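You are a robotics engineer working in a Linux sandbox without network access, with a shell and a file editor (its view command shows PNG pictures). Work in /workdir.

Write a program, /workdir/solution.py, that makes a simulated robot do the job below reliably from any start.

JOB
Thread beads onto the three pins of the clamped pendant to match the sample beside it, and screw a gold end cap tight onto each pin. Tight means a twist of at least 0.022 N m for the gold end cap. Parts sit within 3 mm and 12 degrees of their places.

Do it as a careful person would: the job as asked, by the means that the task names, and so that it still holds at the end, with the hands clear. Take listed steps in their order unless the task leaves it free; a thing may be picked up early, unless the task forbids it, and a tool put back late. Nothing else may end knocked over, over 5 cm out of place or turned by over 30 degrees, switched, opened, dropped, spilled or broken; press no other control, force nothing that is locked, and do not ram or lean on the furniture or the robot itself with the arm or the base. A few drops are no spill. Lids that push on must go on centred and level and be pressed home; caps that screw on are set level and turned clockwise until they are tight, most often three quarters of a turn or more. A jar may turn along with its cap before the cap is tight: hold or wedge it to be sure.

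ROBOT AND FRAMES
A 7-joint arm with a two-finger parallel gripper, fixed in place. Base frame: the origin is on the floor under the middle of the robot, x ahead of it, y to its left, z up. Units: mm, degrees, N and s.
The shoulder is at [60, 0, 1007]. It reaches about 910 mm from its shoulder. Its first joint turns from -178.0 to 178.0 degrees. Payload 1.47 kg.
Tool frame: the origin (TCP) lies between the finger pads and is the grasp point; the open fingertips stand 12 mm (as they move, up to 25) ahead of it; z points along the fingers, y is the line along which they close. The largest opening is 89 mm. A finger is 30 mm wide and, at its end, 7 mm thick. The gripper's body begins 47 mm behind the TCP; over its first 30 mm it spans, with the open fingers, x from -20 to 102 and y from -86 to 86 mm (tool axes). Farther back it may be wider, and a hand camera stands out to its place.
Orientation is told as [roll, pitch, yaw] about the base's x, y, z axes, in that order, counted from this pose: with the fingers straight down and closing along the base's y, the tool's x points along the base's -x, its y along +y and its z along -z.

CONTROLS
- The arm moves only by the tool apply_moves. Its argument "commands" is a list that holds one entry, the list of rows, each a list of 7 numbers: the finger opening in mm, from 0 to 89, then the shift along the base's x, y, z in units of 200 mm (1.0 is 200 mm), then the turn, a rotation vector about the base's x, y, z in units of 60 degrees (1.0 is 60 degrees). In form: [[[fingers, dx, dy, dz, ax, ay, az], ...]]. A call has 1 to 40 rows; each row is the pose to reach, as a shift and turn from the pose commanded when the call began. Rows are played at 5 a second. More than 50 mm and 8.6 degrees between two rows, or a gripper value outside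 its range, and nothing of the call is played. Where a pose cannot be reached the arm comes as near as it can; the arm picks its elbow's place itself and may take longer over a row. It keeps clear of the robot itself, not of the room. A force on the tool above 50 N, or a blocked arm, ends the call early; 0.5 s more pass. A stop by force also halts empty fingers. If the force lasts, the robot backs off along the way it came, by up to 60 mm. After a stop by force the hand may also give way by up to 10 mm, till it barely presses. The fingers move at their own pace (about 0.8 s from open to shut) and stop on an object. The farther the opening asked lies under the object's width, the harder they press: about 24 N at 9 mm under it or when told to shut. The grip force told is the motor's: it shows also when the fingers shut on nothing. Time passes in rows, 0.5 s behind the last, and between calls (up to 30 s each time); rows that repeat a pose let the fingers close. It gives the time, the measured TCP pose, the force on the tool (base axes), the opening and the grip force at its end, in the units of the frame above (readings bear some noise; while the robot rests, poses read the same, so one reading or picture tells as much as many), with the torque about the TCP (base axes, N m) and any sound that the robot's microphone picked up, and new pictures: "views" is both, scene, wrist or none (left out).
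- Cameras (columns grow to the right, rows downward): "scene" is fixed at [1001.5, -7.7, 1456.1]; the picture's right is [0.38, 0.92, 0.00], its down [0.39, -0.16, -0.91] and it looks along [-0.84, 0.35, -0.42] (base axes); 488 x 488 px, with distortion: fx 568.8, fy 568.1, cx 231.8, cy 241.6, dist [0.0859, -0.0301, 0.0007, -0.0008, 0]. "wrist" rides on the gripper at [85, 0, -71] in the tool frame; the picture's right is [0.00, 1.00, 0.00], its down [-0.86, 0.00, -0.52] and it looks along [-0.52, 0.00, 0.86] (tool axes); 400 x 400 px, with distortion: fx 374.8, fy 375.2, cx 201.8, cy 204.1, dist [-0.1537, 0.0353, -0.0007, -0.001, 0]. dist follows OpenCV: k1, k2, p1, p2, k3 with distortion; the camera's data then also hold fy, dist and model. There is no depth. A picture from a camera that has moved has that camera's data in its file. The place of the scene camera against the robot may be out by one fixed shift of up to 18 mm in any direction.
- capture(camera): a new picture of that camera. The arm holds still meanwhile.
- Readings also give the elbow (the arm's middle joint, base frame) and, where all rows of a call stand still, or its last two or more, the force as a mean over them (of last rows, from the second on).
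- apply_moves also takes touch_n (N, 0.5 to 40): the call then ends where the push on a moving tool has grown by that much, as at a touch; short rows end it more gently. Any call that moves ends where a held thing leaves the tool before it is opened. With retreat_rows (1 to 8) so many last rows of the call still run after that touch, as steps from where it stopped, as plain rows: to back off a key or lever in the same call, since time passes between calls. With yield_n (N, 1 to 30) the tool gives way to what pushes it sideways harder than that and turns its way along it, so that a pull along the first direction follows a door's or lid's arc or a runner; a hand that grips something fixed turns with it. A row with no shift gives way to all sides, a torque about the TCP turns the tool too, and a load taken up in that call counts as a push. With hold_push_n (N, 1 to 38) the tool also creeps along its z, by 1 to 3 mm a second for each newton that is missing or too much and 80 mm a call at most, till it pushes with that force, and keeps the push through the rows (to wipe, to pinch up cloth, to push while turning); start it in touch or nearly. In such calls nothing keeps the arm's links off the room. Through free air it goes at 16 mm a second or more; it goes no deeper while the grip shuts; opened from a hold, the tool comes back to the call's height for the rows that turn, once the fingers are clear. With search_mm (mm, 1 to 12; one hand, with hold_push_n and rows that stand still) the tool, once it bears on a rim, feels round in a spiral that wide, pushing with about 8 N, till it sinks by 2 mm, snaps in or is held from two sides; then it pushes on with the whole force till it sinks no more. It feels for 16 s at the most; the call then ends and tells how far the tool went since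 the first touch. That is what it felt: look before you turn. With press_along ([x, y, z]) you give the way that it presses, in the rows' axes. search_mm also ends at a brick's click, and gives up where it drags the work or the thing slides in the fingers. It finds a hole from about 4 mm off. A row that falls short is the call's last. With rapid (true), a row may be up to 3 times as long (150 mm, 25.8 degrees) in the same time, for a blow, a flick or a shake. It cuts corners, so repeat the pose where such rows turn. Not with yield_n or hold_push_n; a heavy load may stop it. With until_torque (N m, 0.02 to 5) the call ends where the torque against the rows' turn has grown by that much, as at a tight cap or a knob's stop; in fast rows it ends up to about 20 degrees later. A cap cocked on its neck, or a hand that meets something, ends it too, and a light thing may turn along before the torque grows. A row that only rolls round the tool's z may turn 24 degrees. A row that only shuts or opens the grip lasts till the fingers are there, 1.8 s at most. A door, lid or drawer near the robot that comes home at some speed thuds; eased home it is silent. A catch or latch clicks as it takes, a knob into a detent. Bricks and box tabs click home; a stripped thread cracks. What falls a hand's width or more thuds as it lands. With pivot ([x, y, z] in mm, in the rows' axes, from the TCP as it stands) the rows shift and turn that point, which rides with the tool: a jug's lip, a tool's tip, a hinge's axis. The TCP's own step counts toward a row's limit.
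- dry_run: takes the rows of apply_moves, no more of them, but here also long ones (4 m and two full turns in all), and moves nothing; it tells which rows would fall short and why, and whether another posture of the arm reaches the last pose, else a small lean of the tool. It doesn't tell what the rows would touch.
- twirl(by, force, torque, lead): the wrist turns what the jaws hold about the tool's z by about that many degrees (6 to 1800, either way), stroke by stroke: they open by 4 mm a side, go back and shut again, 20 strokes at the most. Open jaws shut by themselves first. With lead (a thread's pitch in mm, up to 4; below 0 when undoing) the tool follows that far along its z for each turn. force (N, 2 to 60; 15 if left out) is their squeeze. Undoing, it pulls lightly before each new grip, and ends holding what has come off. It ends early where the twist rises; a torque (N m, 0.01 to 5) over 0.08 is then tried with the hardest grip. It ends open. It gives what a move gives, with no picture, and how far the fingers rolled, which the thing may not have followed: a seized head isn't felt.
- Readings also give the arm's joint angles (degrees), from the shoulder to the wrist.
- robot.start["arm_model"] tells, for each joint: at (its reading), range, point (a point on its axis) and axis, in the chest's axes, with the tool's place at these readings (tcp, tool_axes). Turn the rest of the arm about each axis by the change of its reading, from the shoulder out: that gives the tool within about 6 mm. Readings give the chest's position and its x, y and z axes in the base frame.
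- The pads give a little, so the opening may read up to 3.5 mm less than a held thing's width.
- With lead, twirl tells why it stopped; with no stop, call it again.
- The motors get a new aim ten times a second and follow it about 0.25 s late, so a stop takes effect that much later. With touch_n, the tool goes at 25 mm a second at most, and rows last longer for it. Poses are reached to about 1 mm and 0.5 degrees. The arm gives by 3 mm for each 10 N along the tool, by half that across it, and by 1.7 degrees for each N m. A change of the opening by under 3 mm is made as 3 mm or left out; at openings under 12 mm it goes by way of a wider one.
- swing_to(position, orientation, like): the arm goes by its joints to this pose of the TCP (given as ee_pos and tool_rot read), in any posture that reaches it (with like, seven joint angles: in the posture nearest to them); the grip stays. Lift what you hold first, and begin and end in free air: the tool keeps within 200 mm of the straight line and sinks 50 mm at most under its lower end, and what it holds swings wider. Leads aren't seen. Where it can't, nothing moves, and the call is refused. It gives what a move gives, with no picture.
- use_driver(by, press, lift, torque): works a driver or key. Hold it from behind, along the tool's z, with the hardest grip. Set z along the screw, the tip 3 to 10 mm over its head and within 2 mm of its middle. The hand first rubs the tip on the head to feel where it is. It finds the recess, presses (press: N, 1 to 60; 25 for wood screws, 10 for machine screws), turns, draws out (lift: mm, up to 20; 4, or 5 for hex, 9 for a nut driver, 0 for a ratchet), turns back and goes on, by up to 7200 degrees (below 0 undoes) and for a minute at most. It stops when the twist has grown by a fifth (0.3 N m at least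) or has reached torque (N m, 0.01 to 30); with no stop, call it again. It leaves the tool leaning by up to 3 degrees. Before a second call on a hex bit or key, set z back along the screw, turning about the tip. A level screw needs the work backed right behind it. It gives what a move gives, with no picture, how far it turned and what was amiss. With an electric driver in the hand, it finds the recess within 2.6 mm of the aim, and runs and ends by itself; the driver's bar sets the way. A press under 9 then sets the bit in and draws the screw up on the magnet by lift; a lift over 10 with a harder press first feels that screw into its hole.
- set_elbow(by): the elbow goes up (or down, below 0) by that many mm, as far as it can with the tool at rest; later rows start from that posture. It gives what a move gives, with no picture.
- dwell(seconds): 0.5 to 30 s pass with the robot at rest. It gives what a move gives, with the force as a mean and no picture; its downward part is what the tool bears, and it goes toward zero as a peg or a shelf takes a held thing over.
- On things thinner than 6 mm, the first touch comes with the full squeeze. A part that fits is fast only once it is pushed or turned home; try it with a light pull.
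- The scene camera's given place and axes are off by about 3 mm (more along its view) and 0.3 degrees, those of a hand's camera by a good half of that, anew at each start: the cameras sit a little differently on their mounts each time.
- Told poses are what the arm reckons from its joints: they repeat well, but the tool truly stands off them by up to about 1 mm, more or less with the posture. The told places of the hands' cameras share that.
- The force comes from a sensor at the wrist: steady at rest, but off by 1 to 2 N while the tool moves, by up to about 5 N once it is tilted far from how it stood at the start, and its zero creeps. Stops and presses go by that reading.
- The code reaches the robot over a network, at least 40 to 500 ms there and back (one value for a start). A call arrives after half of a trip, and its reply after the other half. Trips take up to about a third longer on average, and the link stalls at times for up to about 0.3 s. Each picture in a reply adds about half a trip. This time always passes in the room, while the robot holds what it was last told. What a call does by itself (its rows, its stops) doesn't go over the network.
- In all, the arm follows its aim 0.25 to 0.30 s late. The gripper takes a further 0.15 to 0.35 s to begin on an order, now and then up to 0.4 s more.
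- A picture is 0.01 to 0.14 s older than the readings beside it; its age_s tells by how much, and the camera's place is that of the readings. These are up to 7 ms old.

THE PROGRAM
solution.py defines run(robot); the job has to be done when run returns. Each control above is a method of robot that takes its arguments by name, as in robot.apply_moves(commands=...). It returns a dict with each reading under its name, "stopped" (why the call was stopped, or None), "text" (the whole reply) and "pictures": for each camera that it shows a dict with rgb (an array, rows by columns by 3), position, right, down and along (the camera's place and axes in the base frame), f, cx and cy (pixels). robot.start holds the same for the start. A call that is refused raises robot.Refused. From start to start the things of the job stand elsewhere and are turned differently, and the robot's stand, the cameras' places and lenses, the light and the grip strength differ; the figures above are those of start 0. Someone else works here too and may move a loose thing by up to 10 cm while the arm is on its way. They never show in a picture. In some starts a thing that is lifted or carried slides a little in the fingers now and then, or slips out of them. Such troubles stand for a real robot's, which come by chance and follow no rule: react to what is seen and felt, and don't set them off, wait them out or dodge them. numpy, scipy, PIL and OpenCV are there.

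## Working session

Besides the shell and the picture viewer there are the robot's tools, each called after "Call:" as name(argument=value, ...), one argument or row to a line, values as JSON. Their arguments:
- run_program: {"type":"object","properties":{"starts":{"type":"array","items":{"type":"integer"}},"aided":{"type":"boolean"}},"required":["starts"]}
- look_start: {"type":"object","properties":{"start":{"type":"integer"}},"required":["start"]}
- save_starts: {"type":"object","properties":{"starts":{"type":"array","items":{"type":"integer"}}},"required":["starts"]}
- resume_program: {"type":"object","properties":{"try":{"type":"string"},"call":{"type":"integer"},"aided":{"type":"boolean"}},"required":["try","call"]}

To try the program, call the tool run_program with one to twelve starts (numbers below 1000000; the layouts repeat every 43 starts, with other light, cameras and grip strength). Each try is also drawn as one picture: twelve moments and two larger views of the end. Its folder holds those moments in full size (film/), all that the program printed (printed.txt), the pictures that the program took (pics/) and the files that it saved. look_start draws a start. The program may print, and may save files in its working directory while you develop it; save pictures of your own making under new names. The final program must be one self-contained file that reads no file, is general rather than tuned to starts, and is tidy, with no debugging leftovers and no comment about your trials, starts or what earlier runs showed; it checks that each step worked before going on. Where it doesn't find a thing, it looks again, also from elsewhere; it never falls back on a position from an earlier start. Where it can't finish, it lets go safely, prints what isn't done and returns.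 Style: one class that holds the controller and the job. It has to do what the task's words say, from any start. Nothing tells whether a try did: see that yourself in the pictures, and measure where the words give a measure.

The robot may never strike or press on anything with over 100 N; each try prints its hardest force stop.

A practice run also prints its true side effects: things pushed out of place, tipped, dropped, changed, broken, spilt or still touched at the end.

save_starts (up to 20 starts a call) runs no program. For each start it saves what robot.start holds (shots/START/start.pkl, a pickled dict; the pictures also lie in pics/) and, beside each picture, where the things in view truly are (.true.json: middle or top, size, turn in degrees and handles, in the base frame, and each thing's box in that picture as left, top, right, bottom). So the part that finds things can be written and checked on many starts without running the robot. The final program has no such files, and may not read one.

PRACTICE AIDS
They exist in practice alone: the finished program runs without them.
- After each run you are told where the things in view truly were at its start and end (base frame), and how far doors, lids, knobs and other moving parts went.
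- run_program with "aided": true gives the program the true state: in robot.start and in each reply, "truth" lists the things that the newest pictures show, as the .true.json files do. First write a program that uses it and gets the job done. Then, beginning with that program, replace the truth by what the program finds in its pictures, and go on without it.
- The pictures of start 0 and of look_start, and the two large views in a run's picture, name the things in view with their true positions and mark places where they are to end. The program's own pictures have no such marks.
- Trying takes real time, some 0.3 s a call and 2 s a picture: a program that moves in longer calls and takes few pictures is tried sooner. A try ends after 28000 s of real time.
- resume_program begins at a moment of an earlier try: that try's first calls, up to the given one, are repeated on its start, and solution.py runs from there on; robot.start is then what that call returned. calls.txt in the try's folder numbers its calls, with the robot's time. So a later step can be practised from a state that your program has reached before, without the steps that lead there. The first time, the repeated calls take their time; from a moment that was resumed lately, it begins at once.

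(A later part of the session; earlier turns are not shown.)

Call:
run_program(
  starts=[850634,826758,5617,840617,476987,93890,437601,501554,432136,678262,712345,654321],
)

```text
start 850634: the program ran to its end; ended at 990 s after 416 calls; force stops 0; side effects: none; picture: runs/043_start850634/film.png
truly, at the start (base frame, mm): pink barrel bead middle [241.0, 315.0, 947.0], turned 81.0 degrees; teal cube bead middle [127.0, 436.0, 951.0], turned -120.0 degrees; white round bead middle [470.0, 305.0, 947.0], turned 91.0 degrees; silver ribbed bead middle [170.0, 609.0, 944.0], turned 138.0 degrees; purple hexagonal bead middle [474.0, 165.0, 951.0], turned -64.0 degrees; pink round bead middle [332.0, 440.0, 947.0], turned -6.0 degrees; blue barrel bead middle [350.0, 176.0, 952.0], turned -92.0 degrees; white cube bead middle [242.0, 476.0, 951.0], turned 20.0 degrees; pink barrel bead middle [343.0, 390.0, 947.0], turned 35.0 degrees; teal cube bead middle [316.0, 204.0, 951.0], turned -25.0 degrees; white round bead middle [302.0, 494.0, 947.0], turned -62.0 degrees; gold end cap middle [153.0, 477.0, 952.0], turned 118.0 degrees; gold end cap middle [397.0, 337.0, 947.0], turned 17.0 degrees; gold end cap middle [425.0, 201.0, 952.0], turned -76.0 degrees; teal barrel bead middle [192.0, 383.0, 952.0], turned -25.0 degrees; purple round bead middle [414.0, 268.0, 952.0], turned -28.0 degrees
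truly, at the end (base frame, mm): pink barrel bead middle [282.0, 372.0, 1017.0], turned 65.0 degrees; teal cube bead middle [281.0, 372.0, 1031.0], turned -91.0 degrees; white round bead middle [329.0, 324.0, 1045.0], turned 90.0 degrees; silver ribbed bead middle [305.0, 349.0, 1014.0], turned 138.0 degrees; purple hexagonal bead middle [306.0, 348.0, 1025.0], turned -61.0 degrees; pink round bead middle [306.0, 348.0, 1038.0], turned 23.0 degrees; blue barrel bead middle [305.0, 348.0, 1052.0], turned -93.0 degrees; white cube bead middle [306.0, 348.0, 1066.0], turned -1.0 degrees; pink barrel bead middle [329.0, 324.0, 1017.0], turned 31.0 degrees; teal cube bead middle [329.0, 324.0, 1031.0], turned -2.0 degrees; white round bead middle [281.0, 372.0, 1045.0], turned -62.0 degrees; gold end cap middle [305.0, 348.0, 1081.0], turned 120.0 degrees; gold end cap middle [329.0, 324.0, 1059.0], turned 4.0 degrees; gold end cap middle [281.0, 372.0, 1059.0], turned -74.0 degrees; teal barrel bead middle [192.0, 383.0, 952.0], turned -25.0 degrees; purple round bead middle [414.0, 268.0, 952.0], turned -28.0 degrees
truly, parts that move: bench scale tare button slides from 0 (shut) to 2 (open) mm: -0 at the start, -0 to -0 on the way, -0 at the end
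Done: all beads are threaded and the three end caps are tight.

start 826758: the program ran to its end; ended at 953 s after 423 calls; force stops 0; side effects: none; picture: runs/043_start826758/film.png
truly, at the start (base frame, mm): pink barrel bead middle [489.0, 148.0, 947.0], turned 66.0 degrees; teal cube bead middle [341.0, 248.0, 951.0], turned -69.0 degrees; white round bead middle [485.0, -97.0, 952.0], turned 131.0 degrees; silver ribbed bead middle [371.0, 395.0, 944.0], turned 57.0 degrees; purple hexagonal bead middle [419.0, -193.0, 946.0], turned 160.0 degrees; pink round bead middle [442.0, 199.0, 952.0], turned -69.0 degrees; blue barrel bead middle [311.0, 8.0, 947.0], turned 7.0 degrees; white cube bead middle [478.0, 236.0, 947.0], turned 69.0 degrees; pink barrel bead middle [392.0, 198.0, 952.0], turned -69.0 degrees; teal cube bead middle [360.0, -53.0, 951.0], turned -66.0 degrees; white round bead middle [472.0, 378.0, 947.0], turned 105.0 degrees; gold end cap middle [391.0, 248.0, 952.0], turned -89.0 degrees; gold end cap middle [518.0, -105.0, 947.0], turned 170.0 degrees; gold end cap middle [407.0, -107.0, 951.0], turned 92.0 degrees; teal barrel bead middle [342.0, 198.0, 952.0], turned -69.0 degrees; flocked bead board middle [391.0, 248.0, 942.0], turned -89.0 degrees
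truly, at the end (base frame, mm): pink barrel bead middle [413.0, 47.0, 1017.0], turned -54.0 degrees; teal cube bead middle [413.0, 114.0, 1031.0], turned -46.0 degrees; white round bead middle [413.0, 46.0, 1045.0], turned 160.0 degrees; silver ribbed bead middle [413.0, 80.0, 1014.0], turned 58.0 degrees; purple hexagonal bead middle [413.0, 80.0, 1025.0], turned -166.0 degrees; pink round bead middle [413.0, 80.0, 1038.0], turned -67.0 degrees; blue barrel bead middle [413.0, 80.0, 1052.0], turned 7.0 degrees; white cube bead middle [412.0, 80.0, 1066.0], turned 44.0 degrees; pink barrel bead middle [413.0, 114.0, 1017.0], turned -69.0 degrees; teal cube bead middle [413.0, 47.0, 1031.0], turned -47.0 degrees; white round bead middle [413.0, 114.0, 1045.0], turned 105.0 degrees; gold end cap middle [412.0, 46.0, 1059.0], turned -86.0 degrees; gold end cap middle [412.0, 80.0, 1081.0], turned 172.0 degrees; gold end cap middle [412.0, 114.0, 1059.0], turned 73.0 degrees; teal barrel bead middle [342.0, 198.0, 952.0], turned -69.0 degrees; flocked bead board middle [391.0, 248.0, 942.0], turned -89.0 degrees
truly, parts that move: bench scale tare button slides from 0 (shut) to 2 (open) mm: -0 at the start, -0 to -0 on the way, -0 at the end
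Done: all beads are threaded and the three end caps are tight.

start 5617: the program ran to its end; ended at 877 s after 401 calls; force stops 0; side effects: none; picture: runs/043_start5617/film.png
truly, at the start (base frame, mm): pink barrel bead middle [290.0, 380.0, 952.0], turned -45.0 degrees; teal cube bead middle [80.0, 505.0, 951.0], turned -126.0 degrees; white round bead middle [295.0, 465.0, 947.0], turned -149.0 degrees; silver ribbed bead middle [64.0, 559.0, 949.0], turned 99.0 degrees; purple hexagonal bead middle [333.0, 290.0, 951.0], turned -45.0 degrees; pink round bead middle [251.0, 516.0, 947.0], turned -13.0 degrees; blue barrel bead middle [267.0, 313.0, 952.0], turned -45.0 degrees; white cube bead middle [208.0, 601.0, 946.0], turned 90.0 degrees; pink barrel bead middle [137.0, 538.0, 952.0], turned -62.0 degrees; teal cube bead middle [225.0, 361.0, 951.0], turned 71.0 degrees; white round bead middle [65.0, 661.0, 947.0], turned 147.0 degrees; gold end cap middle [88.0, 537.0, 952.0], turned -41.0 degrees; gold end cap middle [425.0, 411.0, 947.0], turned -114.0 degrees; gold end cap middle [312.0, 335.0, 952.0], turned -65.0 degrees; pink cube bead middle [288.0, 268.0, 951.0], turned -45.0 degrees; sample pendant stand middle [473.0, 257.0, 1014.0], turned -80.0 degrees
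truly, at the end (base frame, mm): pink barrel bead middle [224.0, 431.0, 1017.0], turned -61.0 degrees; teal cube bead middle [175.0, 478.0, 1031.0], turned -90.0 degrees; white round bead middle [223.0, 431.0, 1045.0], turned 120.0 degrees; silver ribbed bead middle [200.0, 454.0, 1014.0], turned 99.0 degrees; purple hexagonal bead middle [199.0, 455.0, 1025.0], turned 0.0 degrees; pink round bead middle [200.0, 454.0, 1038.0], turned 76.0 degrees; blue barrel bead middle [199.0, 455.0, 1052.0], turned -45.0 degrees; white cube bead middle [200.0, 454.0, 1066.0], turned 89.0 degrees; pink barrel bead middle [175.0, 478.0, 1017.0], turned -66.0 degrees; teal cube bead middle [224.0, 430.0, 1031.0], turned 90.0 degrees; white round bead middle [175.0, 479.0, 1045.0], turned 154.0 degrees; gold end cap middle [223.0, 430.0, 1059.0], turned -41.0 degrees; gold end cap middle [199.0, 454.0, 1081.0], turned -35.0 degrees; gold end cap middle [175.0, 478.0, 1059.0], turned -62.0 degrees; teal barrel bead middle [92.0, 466.0, 952.0], turned -21.0 degrees; purple round bead middle [336.0, 401.0, 952.0], turned -45.0 degrees
truly, parts that move: bench scale tare button slides from 0 (shut) to 2 (open) mm: -0 at the start, -0 to -0 on the way, -0 at the end
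Done: all beads are threaded and the three end caps are tight.

start 840617: the program ran to its end; ended at 975 s after 386 calls; force stops 0; side effects: none; picture: runs/043_start840617/film.png
truly, at the start (base frame, mm): pink barrel bead middle [315.0, 282.0, 952.0], turned -34.0 degrees; teal cube bead middle [42.0, 403.0, 949.0], turned -19.0 degrees; white round bead middle [454.0, 304.0, 947.0], turned 8.0 degrees; silver ribbed bead middle [83.0, 582.0, 944.0], turned -72.0 degrees; purple hexagonal bead middle [388.0, 231.0, 951.0], turned 155.0 degrees; pink round bead middle [335.0, 403.0, 947.0], turned -106.0 degrees; blue barrel bead middle [316.0, 200.0, 952.0], turned -73.0 degrees; white cube bead middle [200.0, 526.0, 946.0], turned -68.0 degrees; pink barrel bead middle [144.0, 355.0, 947.0], turned -25.0 degrees; teal cube bead middle [152.0, 286.0, 946.0], turned -38.0 degrees; white round bead middle [149.0, 571.0, 947.0], turned 155.0 degrees; gold end cap middle [102.0, 462.0, 952.0], turned -40.0 degrees; gold end cap middle [459.0, 199.0, 947.0], turned 82.0 degrees; gold end cap middle [341.0, 235.0, 952.0], turned -45.0 degrees; sample pendant stand middle [420.0, 59.0, 1014.0], turned -66.0 degrees; pink cube bead middle [341.0, 164.0, 951.0], turned -25.0 degrees
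truly, at the end (base frame, mm): pink barrel bead middle [259.0, 324.0, 1017.0], turned -32.0 degrees; teal cube bead middle [211.0, 372.0, 1031.0], turned 0.0 degrees; white round bead middle [260.0, 324.0, 1045.0], turned 8.0 degrees; silver ribbed bead middle [235.0, 348.0, 1014.0], turned -67.0 degrees; purple hexagonal bead middle [234.0, 348.0, 1025.0], turned -180.0 degrees; pink round bead middle [236.0, 348.0, 1038.0], turned -114.0 degrees; blue barrel bead middle [235.0, 347.0, 1052.0], turned -66.0 degrees; white cube bead middle [235.0, 349.0, 1066.0], turned -89.0 degrees; pink barrel bead middle [210.0, 372.0, 1017.0], turned 66.0 degrees; teal cube bead middle [259.0, 324.0, 1031.0], turned -179.0 degrees; white round bead middle [211.0, 372.0, 1045.0], turned 156.0 degrees; gold end cap middle [211.0, 372.0, 1059.0], turned -40.0 degrees; gold end cap middle [235.0, 348.0, 1081.0], turned 84.0 degrees; gold end cap middle [259.0, 324.0, 1059.0], turned -59.0 degrees; purple round bead middle [341.0, 305.0, 952.0], turned -25.0 degrees; teal barrel bead middle [108.0, 391.0, 952.0], turned -20.0 degrees
truly, parts that move: bench scale tare button slides from 0 (shut) to 2 (open) mm: -0 at the start, -0 to -0 on the way, -0 at the end
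Done: all beads are threaded and the three end caps are tight.

start 476987: the program ran to its end; ended at 931 s after 435 calls; force stops 0; side effects: none; picture: runs/043_start476987/film.png
truly, at the start (base frame, mm): pink barrel bead middle [413.0, 94.0, 947.0], turned -106.0 degrees; teal cube bead middle [370.0, 140.0, 946.0], turned 60.0 degrees; white round bead middle [566.0, -104.0, 947.0], turned 99.0 degrees; silver ribbed bead middle [382.0, 365.0, 944.0], turned 143.0 degrees; purple hexagonal bead middle [449.0, -148.0, 951.0], turned -73.0 degrees; pink round bead middle [561.0, 200.0, 947.0], turned 115.0 degrees; blue barrel bead middle [361.0, -84.0, 946.0], turned 89.0 degrees; white cube bead middle [572.0, 248.0, 946.0], turned 53.0 degrees; pink barrel bead middle [428.0, 213.0, 952.0], turned -90.0 degrees; teal cube bead middle [387.0, -50.0, 951.0], turned 19.0 degrees; white round bead middle [589.0, 326.0, 947.0], turned -93.0 degrees; gold end cap middle [448.0, 241.0, 952.0], turned -87.0 degrees; gold end cap middle [553.0, -161.0, 947.0], turned -102.0 degrees; gold end cap middle [419.0, -72.0, 952.0], turned 158.0 degrees; teal barrel bead middle [401.0, 188.0, 952.0], turned -67.0 degrees; flocked bead board middle [448.0, 241.0, 942.0], turned -87.0 degrees
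truly, at the end (base frame, mm): pink barrel bead middle [463.0, 47.0, 1017.0], turned -143.0 degrees; teal cube bead middle [463.0, 114.0, 1031.0], turned 44.0 degrees; white round bead middle [463.0, 46.0, 1045.0], turned 99.0 degrees; silver ribbed bead middle [463.0, 81.0, 1014.0], turned 143.0 degrees; purple hexagonal bead middle [462.0, 80.0, 1025.0], turned -45.0 degrees; pink round bead middle [463.0, 80.0, 1038.0], turned 114.0 degrees; blue barrel bead middle [463.0, 80.0, 1052.0], turned 5.0 degrees; white cube bead middle [462.0, 80.0, 1066.0], turned 44.0 degrees; pink barrel bead middle [463.0, 114.0, 1017.0], turned -136.0 degrees; teal cube bead middle [462.0, 46.0, 1031.0], turned 44.0 degrees; white round bead middle [462.0, 114.0, 1045.0], turned -92.0 degrees; gold end cap middle [462.0, 114.0, 1059.0], turned -85.0 degrees; gold end cap middle [462.0, 80.0, 1081.0], turned -101.0 degrees; gold end cap middle [462.0, 46.0, 1059.0], turned -77.0 degrees; teal barrel bead middle [401.0, 188.0, 952.0], turned -67.0 degrees; purple round bead middle [504.0, -51.0, 952.0], turned -73.0 degrees
truly, parts that move: bench scale tare button slides from 0 (shut) to 2 (open) mm: -0 at the start, -0 to -0 on the way, -0 at the end
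Done: all beads are threaded and the three end caps are tight.

start 93890: the program ran to its end; ended at 1253 s after 524 calls; force stops 0; side effects: none; picture: runs/043_start93890/film.png
truly, at the start (base frame, mm): pink barrel bead middle [357.0, 425.0, 952.0], turned -35.0 degrees; teal cube bead middle [129.0, 564.0, 951.0], turned -31.0 degrees; white round bead middle [400.0, 518.0, 947.0], turned 161.0 degrees; silver ribbed bead middle [128.0, 637.0, 949.0], turned 105.0 degrees; purple hexagonal bead middle [519.0, 327.0, 946.0], turned 76.0 degrees; pink round bead middle [361.0, 556.0, 947.0], turned 93.0 degrees; blue barrel bead middle [345.0, 356.0, 952.0], turned -35.0 degrees; white cube bead middle [303.0, 552.0, 946.0], turned -128.0 degrees; pink barrel bead middle [273.0, 529.0, 947.0], turned -60.0 degrees; teal cube bead middle [279.0, 421.0, 947.0], turned -159.0 degrees; white round bead middle [220.0, 710.0, 947.0], turned 4.0 degrees; gold end cap middle [168.0, 595.0, 952.0], turned -51.0 degrees; gold end cap middle [493.0, 377.0, 946.0], turned -45.0 degrees; gold end cap middle [391.0, 409.0, 952.0], turned -69.0 degrees; pink cube bead middle [374.0, 315.0, 951.0], turned -35.0 degrees; flocked bead board middle [386.0, 385.0, 942.0], turned -55.0 degrees
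truly, at the end (base frame, mm): pink barrel bead middle [329.0, 466.0, 1017.0], turned -44.0 degrees; teal cube bead middle [329.0, 466.0, 1031.0], turned -178.0 degrees; white round bead middle [329.0, 466.0, 1045.0], turned 147.0 degrees; silver ribbed bead middle [306.0, 489.0, 1014.0], turned 114.0 degrees; purple hexagonal bead middle [306.0, 489.0, 1025.0], turned -178.0 degrees; pink round bead middle [305.0, 490.0, 1038.0], turned 121.0 degrees; blue barrel bead middle [305.0, 490.0, 1052.0], turned -34.0 degrees; white cube bead middle [305.0, 490.0, 1066.0], turned -179.0 degrees; pink barrel bead middle [282.0, 514.0, 1017.0], turned -128.0 degrees; teal cube bead middle [281.0, 514.0, 1031.0], turned 1.0 degrees; white round bead middle [282.0, 514.0, 1045.0], turned -13.0 degrees; gold end cap middle [305.0, 489.0, 1081.0], turned -50.0 degrees; gold end cap middle [281.0, 513.0, 1059.0], turned -98.0 degrees; gold end cap middle [329.0, 465.0, 1059.0], turned -6.0 degrees; purple round bead middle [398.0, 454.0, 952.0], turned -35.0 degrees; flocked bead board middle [386.0, 385.0, 942.0], turned -55.0 degrees
truly, parts that move: bench scale tare button slides from 0 (shut) to 2 (open) mm: -0 at the start, -0 to -0 on the way, -0 at the end
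Done: all beads are threaded and the three end caps are tight.

start 437601: the program ran to its end; ended at 877 s after 396 calls; force stops 0; side effects: none; picture: runs/043_start437601/film.png
truly, at the start (base frame, mm): pink barrel bead middle [417.0, 358.0, 952.0], turned 37.0 degrees; teal cube bead middle [180.0, 506.0, 951.0], turned -134.0 degrees; white round bead middle [518.0, 388.0, 952.0], turned 92.0 degrees; silver ribbed bead middle [64.0, 619.0, 944.0], turned 79.0 degrees; purple hexagonal bead middle [503.0, 318.0, 951.0], turned -15.0 degrees; pink round bead middle [354.0, 565.0, 947.0], turned 124.0 degrees; blue barrel bead middle [438.0, 284.0, 952.0], turned 157.0 degrees; white cube bead middle [295.0, 573.0, 947.0], turned 107.0 degrees; pink barrel bead middle [253.0, 510.0, 952.0], turned 153.0 degrees; teal cube bead middle [301.0, 366.0, 946.0], turned -118.0 degrees; white round bead middle [161.0, 613.0, 947.0], turned 85.0 degrees; gold end cap middle [172.0, 548.0, 952.0], turned -178.0 degrees; gold end cap middle [532.0, 436.0, 947.0], turned 137.0 degrees; gold end cap middle [473.0, 352.0, 952.0], turned 5.0 degrees; pink cube bead middle [475.0, 277.0, 951.0], turned -15.0 degrees; flocked bead board middle [462.0, 346.0, 942.0], turned -35.0 degrees
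truly, at the end (base frame, mm): pink barrel bead middle [364.0, 430.0, 1017.0], turned 36.0 degrees; teal cube bead middle [317.0, 478.0, 1031.0], turned -178.0 degrees; white round bead middle [316.0, 478.0, 1045.0], turned 115.0 degrees; silver ribbed bead middle [341.0, 454.0, 1014.0], turned 78.0 degrees; purple hexagonal bead middle [341.0, 454.0, 1025.0], turned 0.0 degrees; pink round bead middle [341.0, 454.0, 1038.0], turned 123.0 degrees; blue barrel bead middle [341.0, 455.0, 1052.0], turned 157.0 degrees; white cube bead middle [341.0, 454.0, 1066.0], turned 90.0 degrees; pink barrel bead middle [317.0, 478.0, 1017.0], turned 139.0 degrees; teal cube bead middle [365.0, 430.0, 1031.0], turned -90.0 degrees; white round bead middle [365.0, 430.0, 1045.0], turned 85.0 degrees; gold end cap middle [341.0, 454.0, 1081.0], turned -172.0 degrees; gold end cap middle [317.0, 478.0, 1059.0], turned 152.0 degrees; gold end cap middle [365.0, 430.0, 1059.0], turned 9.0 degrees; purple round bead middle [450.0, 416.0, 952.0], turned -15.0 degrees; teal barrel bead middle [225.0, 447.0, 952.0], turned -20.0 degrees
truly, parts that move: bench scale tare button slides from 0 (shut) to 2 (open) mm: -0 at the start, -0 to -0 on the way, -0 at the end
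Done: all beads are threaded and the three end caps are tight.

start 501554: the program ran to its end; ended at 1061 s after 455 calls; force stops 0; side effects: none; picture: runs/043_start501554/film.png
truly, at the start (base frame, mm): pink barrel bead middle [333.0, 415.0, 947.0], turned -179.0 degrees; teal cube bead middle [89.0, 361.0, 951.0], turned 126.0 degrees; white round bead middle [369.0, 350.0, 947.0], turned -92.0 degrees; silver ribbed bead middle [-14.0, 509.0, 944.0], turned -78.0 degrees; purple hexagonal bead middle [476.0, 225.0, 946.0], turned -105.0 degrees; pink round bead middle [207.0, 391.0, 947.0], turned -134.0 degrees; blue barrel bead middle [296.0, 138.0, 947.0], turned 108.0 degrees; white cube bead middle [56.0, 516.0, 946.0], turned -34.0 degrees; pink barrel bead middle [232.0, 450.0, 947.0], turned 180.0 degrees; teal cube bead middle [208.0, 247.0, 946.0], turned -155.0 degrees; white round bead middle [10.0, 551.0, 947.0], turned -78.0 degrees; gold end cap middle [107.0, 420.0, 952.0], turned 63.0 degrees; gold end cap middle [504.0, 259.0, 947.0], turned -4.0 degrees; gold end cap middle [344.0, 218.0, 952.0], turned 28.0 degrees; teal barrel bead middle [130.0, 355.0, 952.0], turned -20.0 degrees; flocked bead board middle [124.0, 425.0, 942.0], turned -40.0 degrees
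truly, at the end (base frame, mm): pink barrel bead middle [259.0, 325.0, 1017.0], turned -179.0 degrees; teal cube bead middle [210.0, 372.0, 1031.0], turned 91.0 degrees; white round bead middle [259.0, 324.0, 1045.0], turned -92.0 degrees; silver ribbed bead middle [235.0, 348.0, 1014.0], turned -78.0 degrees; purple hexagonal bead middle [235.0, 348.0, 1025.0], turned -119.0 degrees; pink round bead middle [235.0, 348.0, 1038.0], turned -152.0 degrees; blue barrel bead middle [235.0, 348.0, 1052.0], turned -160.0 degrees; white cube bead middle [235.0, 348.0, 1066.0], turned 1.0 degrees; pink barrel bead middle [211.0, 372.0, 1017.0], turned -91.0 degrees; teal cube bead middle [259.0, 324.0, 1031.0], turned 180.0 degrees; white round bead middle [210.0, 373.0, 1045.0], turned -77.0 degrees; gold end cap middle [259.0, 324.0, 1059.0], turned 64.0 degrees; gold end cap middle [235.0, 348.0, 1081.0], turned 88.0 degrees; gold end cap middle [211.0, 372.0, 1059.0], turned 31.0 degrees; teal barrel bead middle [130.0, 355.0, 952.0], turned -20.0 degrees; purple round bead middle [341.0, 306.0, 952.0], turned -25.0 degrees
truly, parts that move: bench scale tare button slides from 0 (shut) to 2 (open) mm: -0 at the start, -0 to -0 on the way, -0 at the end
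Done: all beads are threaded and the three end caps are tight.

start 432136: the program ran to its end; ended at 945 s after 429 calls; force stops 0; side effects: none; picture: runs/043_start432136/film.png
truly, at the start (base frame, mm): pink barrel bead middle [347.0, -389.0, 947.0], turned -126.0 degrees; teal cube bead middle [456.0, -119.0, 946.0], turned -126.0 degrees; white round bead middle [385.0, -422.0, 947.0], turned -114.0 degrees; silver ribbed bead middle [582.0, -149.0, 944.0], turned 83.0 degrees; purple hexagonal bead middle [213.0, -506.0, 948.0], turned 109.0 degrees; pink round bead middle [459.0, -403.0, 947.0], turned 27.0 degrees; blue barrel bead middle [235.0, -411.0, 952.0], turned -115.0 degrees; white cube bead middle [561.0, -241.0, 951.0], turned -48.0 degrees; pink barrel bead middle [360.0, -279.0, 947.0], turned -90.0 degrees; teal cube bead middle [275.0, -385.0, 951.0], turned 153.0 degrees; white round bead middle [626.0, -170.0, 947.0], turned -44.0 degrees; gold end cap middle [471.0, -277.0, 952.0], turned 163.0 degrees; gold end cap middle [369.0, -488.0, 947.0], turned 140.0 degrees; gold end cap middle [277.0, -440.0, 952.0], turned -132.0 degrees; teal barrel bead middle [402.0, -258.0, 952.0], turned -112.0 degrees; pink cube bead middle [199.0, -447.0, 951.0], turned -115.0 degrees
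truly, at the end (base frame, mm): pink barrel bead middle [360.0, -364.0, 1017.0], turned -8.0 degrees; teal cube bead middle [407.0, -317.0, 1031.0], turned -179.0 degrees; white round bead middle [360.0, -364.0, 1045.0], turned -33.0 degrees; silver ribbed bead middle [383.0, -342.0, 1014.0], turned 65.0 degrees; purple hexagonal bead middle [384.0, -341.0, 1025.0], turned 32.0 degrees; pink round bead middle [384.0, -341.0, 1038.0], turned 58.0 degrees; blue barrel bead middle [384.0, -341.0, 1052.0], turned -113.0 degrees; white cube bead middle [383.0, -341.0, 1066.0], turned 1.0 degrees; pink barrel bead middle [408.0, -316.0, 1017.0], turned 48.0 degrees; teal cube bead middle [360.0, -365.0, 1031.0], turned -179.0 degrees; white round bead middle [408.0, -317.0, 1045.0], turned -44.0 degrees; gold end cap middle [359.0, -365.0, 1059.0], turned 164.0 degrees; gold end cap middle [383.0, -341.0, 1081.0], turned 145.0 degrees; gold end cap middle [407.0, -317.0, 1059.0], turned -103.0 degrees; teal barrel bead middle [402.0, -258.0, 952.0], turned -112.0 degrees; purple round bead middle [341.0, -447.0, 952.0], turned -115.0 degrees
truly, parts that move: bench scale tare button slides from 0 (shut) to 2 (open) mm: -0 at the start, -0 to -0 on the way, -0 at the end
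Done: all beads are threaded and the three end caps are tight.

start 678262: the program ran to its end; ended at 981 s after 440 calls; force stops 0; side effects: none; picture: runs/043_start678262/film.png
truly, at the start (base frame, mm): pink barrel bead middle [341.0, 235.0, 952.0], turned -25.0 degrees; teal cube bead middle [64.0, 369.0, 951.0], turned -120.0 degrees; white round bead middle [505.0, 233.0, 947.0], turned -121.0 degrees; silver ribbed bead middle [74.0, 412.0, 949.0], turned -176.0 degrees; purple hexagonal bead middle [427.0, 137.0, 949.0], turned -103.0 degrees; pink round bead middle [250.0, 262.0, 947.0], turned 29.0 degrees; blue barrel bead middle [283.0, 153.0, 947.0], turned 113.0 degrees; white cube bead middle [232.0, 507.0, 946.0], turned -127.0 degrees; pink barrel bead middle [150.0, 377.0, 952.0], turned -40.0 degrees; teal cube bead middle [305.0, 200.0, 951.0], turned -25.0 degrees; white round bead middle [204.0, 563.0, 947.0], turned -78.0 degrees; gold end cap middle [124.0, 399.0, 952.0], turned -47.0 degrees; gold end cap middle [544.0, 197.0, 947.0], turned 47.0 degrees; gold end cap middle [376.0, 200.0, 952.0], turned -45.0 degrees; teal barrel bead middle [121.0, 328.0, 952.0], turned -27.0 degrees; flocked bead board middle [124.0, 399.0, 942.0], turned -47.0 degrees
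truly, at the end (base frame, mm): pink barrel bead middle [295.0, 289.0, 1017.0], turned -23.0 degrees; teal cube bead middle [246.0, 337.0, 1031.0], turned -178.0 degrees; white round bead middle [294.0, 289.0, 1045.0], turned -116.0 degrees; silver ribbed bead middle [270.0, 313.0, 1014.0], turned -176.0 degrees; purple hexagonal bead middle [270.0, 313.0, 1025.0], turned 60.0 degrees; pink round bead middle [270.0, 313.0, 1038.0], turned 113.0 degrees; blue barrel bead middle [270.0, 313.0, 1052.0], turned 113.0 degrees; white cube bead middle [270.0, 313.0, 1066.0], turned -90.0 degrees; pink barrel bead middle [246.0, 337.0, 1017.0], turned -40.0 degrees; teal cube bead middle [293.0, 289.0, 1031.0], turned 1.0 degrees; white round bead middle [246.0, 337.0, 1045.0], turned -32.0 degrees; gold end cap middle [246.0, 337.0, 1059.0], turned -44.0 degrees; gold end cap middle [270.0, 313.0, 1081.0], turned 50.0 degrees; gold end cap middle [294.0, 289.0, 1059.0], turned -88.0 degrees; purple round bead middle [376.0, 270.0, 952.0], turned -25.0 degrees; teal barrel bead middle [121.0, 328.0, 952.0], turned -27.0 degrees
truly, parts that move: bench scale tare button slides from 0 (shut) to 2 (open) mm: -0 at the start, -0 to -0 on the way, -0 at the end; glass cleaner spray trigger turns from 0 (shut) to 20 (open) degrees: -0 at the start, -0 to -0 on the way, -0 at the end
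Done: all beads are threaded and the three end caps are tight.

start 712345: the program ran to its end; ended at 973 s after 385 calls; force stops 0; side effects: none; picture: runs/043_start712345/film.png
truly, at the start (base frame, mm): pink barrel bead middle [284.0, 336.0, 947.0], turned -116.0 degrees; teal cube bead middle [145.0, 510.0, 951.0], turned -19.0 degrees; white round bead middle [453.0, 429.0, 947.0], turned 106.0 degrees; silver ribbed bead middle [26.0, 599.0, 944.0], turned -50.0 degrees; purple hexagonal bead middle [447.0, 270.0, 951.0], turned -25.0 degrees; pink round bead middle [282.0, 541.0, 947.0], turned -159.0 degrees; blue barrel bead middle [375.0, 252.0, 952.0], turned -16.0 degrees; white cube bead middle [256.0, 612.0, 946.0], turned 26.0 degrees; pink barrel bead middle [215.0, 518.0, 952.0], turned -19.0 degrees; teal cube bead middle [248.0, 360.0, 946.0], turned 159.0 degrees; white round bead middle [221.0, 661.0, 947.0], turned 179.0 degrees; gold end cap middle [176.0, 549.0, 952.0], turned -39.0 degrees; gold end cap middle [561.0, 346.0, 947.0], turned 42.0 degrees; gold end cap middle [412.0, 305.0, 952.0], turned -45.0 degrees; pink cube bead middle [412.0, 235.0, 951.0], turned -25.0 degrees; sample pendant stand middle [554.0, 213.0, 1014.0], turned -25.0 degrees
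truly, at the end (base frame, mm): pink barrel bead middle [330.0, 395.0, 1017.0], turned -70.0 degrees; teal cube bead middle [282.0, 444.0, 1031.0], turned -2.0 degrees; white round bead middle [330.0, 395.0, 1045.0], turned 107.0 degrees; silver ribbed bead middle [306.0, 419.0, 1014.0], turned -51.0 degrees; purple hexagonal bead middle [306.0, 419.0, 1025.0], turned -2.0 degrees; pink round bead middle [306.0, 419.0, 1038.0], turned -146.0 degrees; blue barrel bead middle [306.0, 419.0, 1052.0], turned -18.0 degrees; white cube bead middle [305.0, 419.0, 1066.0], turned -1.0 degrees; pink barrel bead middle [281.0, 444.0, 1017.0], turned -33.0 degrees; teal cube bead middle [330.0, 395.0, 1031.0], turned -89.0 degrees; white round bead middle [281.0, 443.0, 1045.0], turned -175.0 degrees; gold end cap middle [281.0, 443.0, 1059.0], turned -37.0 degrees; gold end cap middle [305.0, 419.0, 1081.0], turned 133.0 degrees; gold end cap middle [330.0, 395.0, 1059.0], turned -58.0 degrees; purple round bead middle [412.0, 376.0, 952.0], turned -25.0 degrees; teal barrel bead middle [184.0, 479.0, 952.0], turned -19.0 degrees
truly, parts that move: bench scale tare button slides from 0 (shut) to 2 (open) mm: -0 at the start, -0 to -0 on the way, -0 at the end
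Done: all beads are threaded and the three end caps are tight.

start 654321: the program ran to its end; ended at 901 s after 398 calls; force stops 0; side effects: none; picture: runs/043_start654321/film.png
truly, at the start (base frame, mm): pink barrel bead middle [417.0, 358.0, 952.0], turned 37.0 degrees; teal cube bead middle [179.0, 506.0, 951.0], turned -134.0 degrees; white round bead middle [518.0, 388.0, 952.0], turned 92.0 degrees; silver ribbed bead middle [64.0, 619.0, 944.0], turned 79.0 degrees; purple hexagonal bead middle [503.0, 318.0, 951.0], turned -15.0 degrees; pink round bead middle [353.0, 566.0, 947.0], turned 124.0 degrees; blue barrel bead middle [438.0, 284.0, 952.0], turned 157.0 degrees; white cube bead middle [294.0, 573.0, 947.0], turned 107.0 degrees; pink barrel bead middle [253.0, 510.0, 952.0], turned 153.0 degrees; teal cube bead middle [301.0, 366.0, 946.0], turned -118.0 degrees; white round bead middle [161.0, 613.0, 947.0], turned 85.0 degrees; gold end cap middle [171.0, 548.0, 952.0], turned -178.0 degrees; gold end cap middle [532.0, 436.0, 947.0], turned 137.0 degrees; gold end cap middle [473.0, 352.0, 952.0], turned 5.0 degrees; teal barrel bead middle [225.0, 447.0, 952.0], turned -20.0 degrees; flocked bead board middle [218.0, 518.0, 942.0], turned -40.0 degrees
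truly, at the end (base frame, mm): pink barrel bead middle [364.0, 431.0, 1017.0], turned 35.0 degrees; teal cube bead middle [317.0, 478.0, 1031.0], turned -180.0 degrees; white round bead middle [365.0, 430.0, 1045.0], turned 23.0 degrees; silver ribbed bead middle [341.0, 455.0, 1014.0], turned 77.0 degrees; purple hexagonal bead middle [341.0, 454.0, 1025.0], turned 1.0 degrees; pink round bead middle [340.0, 455.0, 1038.0], turned 138.0 degrees; blue barrel bead middle [340.0, 455.0, 1052.0], turned 156.0 degrees; white cube bead middle [341.0, 454.0, 1066.0], turned 91.0 degrees; pink barrel bead middle [316.0, 479.0, 1017.0], turned -15.0 degrees; teal cube bead middle [364.0, 430.0, 1031.0], turned -91.0 degrees; white round bead middle [317.0, 478.0, 1045.0], turned 84.0 degrees; gold end cap middle [341.0, 454.0, 1081.0], turned -176.0 degrees; gold end cap middle [317.0, 478.0, 1059.0], turned 142.0 degrees; gold end cap middle [365.0, 430.0, 1059.0], turned 5.0 degrees; teal barrel bead middle [225.0, 447.0, 952.0], turned -20.0 degrees; purple round bead middle [450.0, 416.0, 952.0], turned -15.0 degrees
truly, parts that move: bench scale tare button slides from 0 (shut) to 2 (open) mm: -0 at the start, -0 to -0 on the way, -0 at the end
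Done: all beads are threaded and the three end caps are tight.
```

```bash
cd /workdir; cmp solution.py runs/043_start654321/solution.py && echo same; grep -c "open(\|pickle\|truth\|dbg" solution.py; grep -c slipped runs/043_*/printed.txt | tr '\n' ' '; grep -n "^class \|^def " solution.py
```

```text
same
0
runs/043_start432136/printed.txt:0 runs/043_start437601/printed.txt:0 runs/043_start476987/printed.txt:0 runs/043_start501554/printed.txt:0 runs/043_start5617/printed.txt:0 runs/043_start654321/printed.txt:0 runs/043_start678262/printed.txt:0 runs/043_start712345/printed.txt:0 runs/043_start826758/printed.txt:0 runs/043_start840617/printed.txt:0 runs/043_start850634/printed.txt:0 runs/043_start93890/printed.txt:0 86:class PendantJob:
1566:def run(robot):
```

View /workdir/runs/043_start93890/film.png

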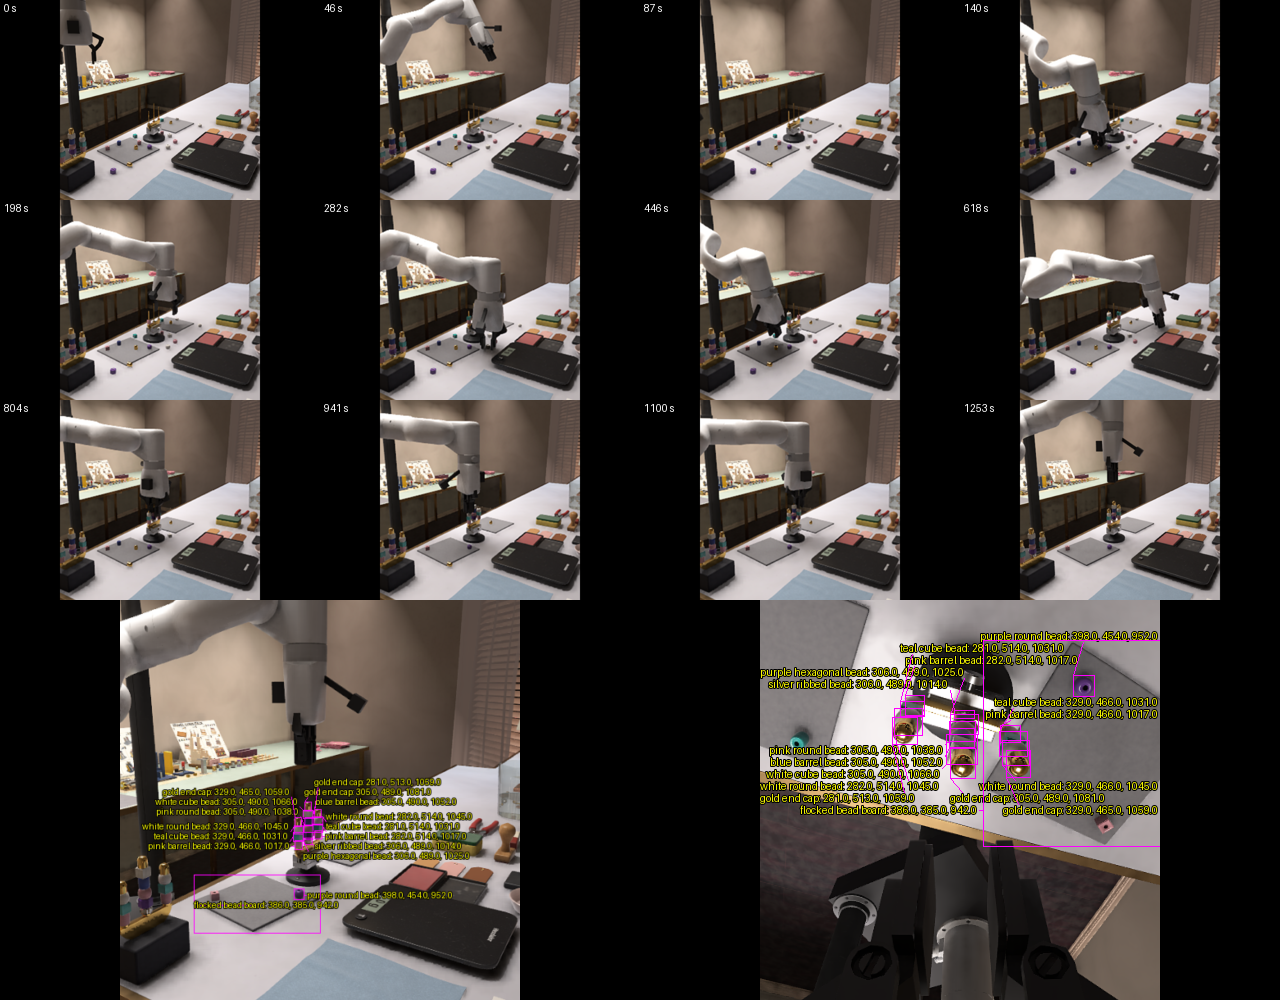

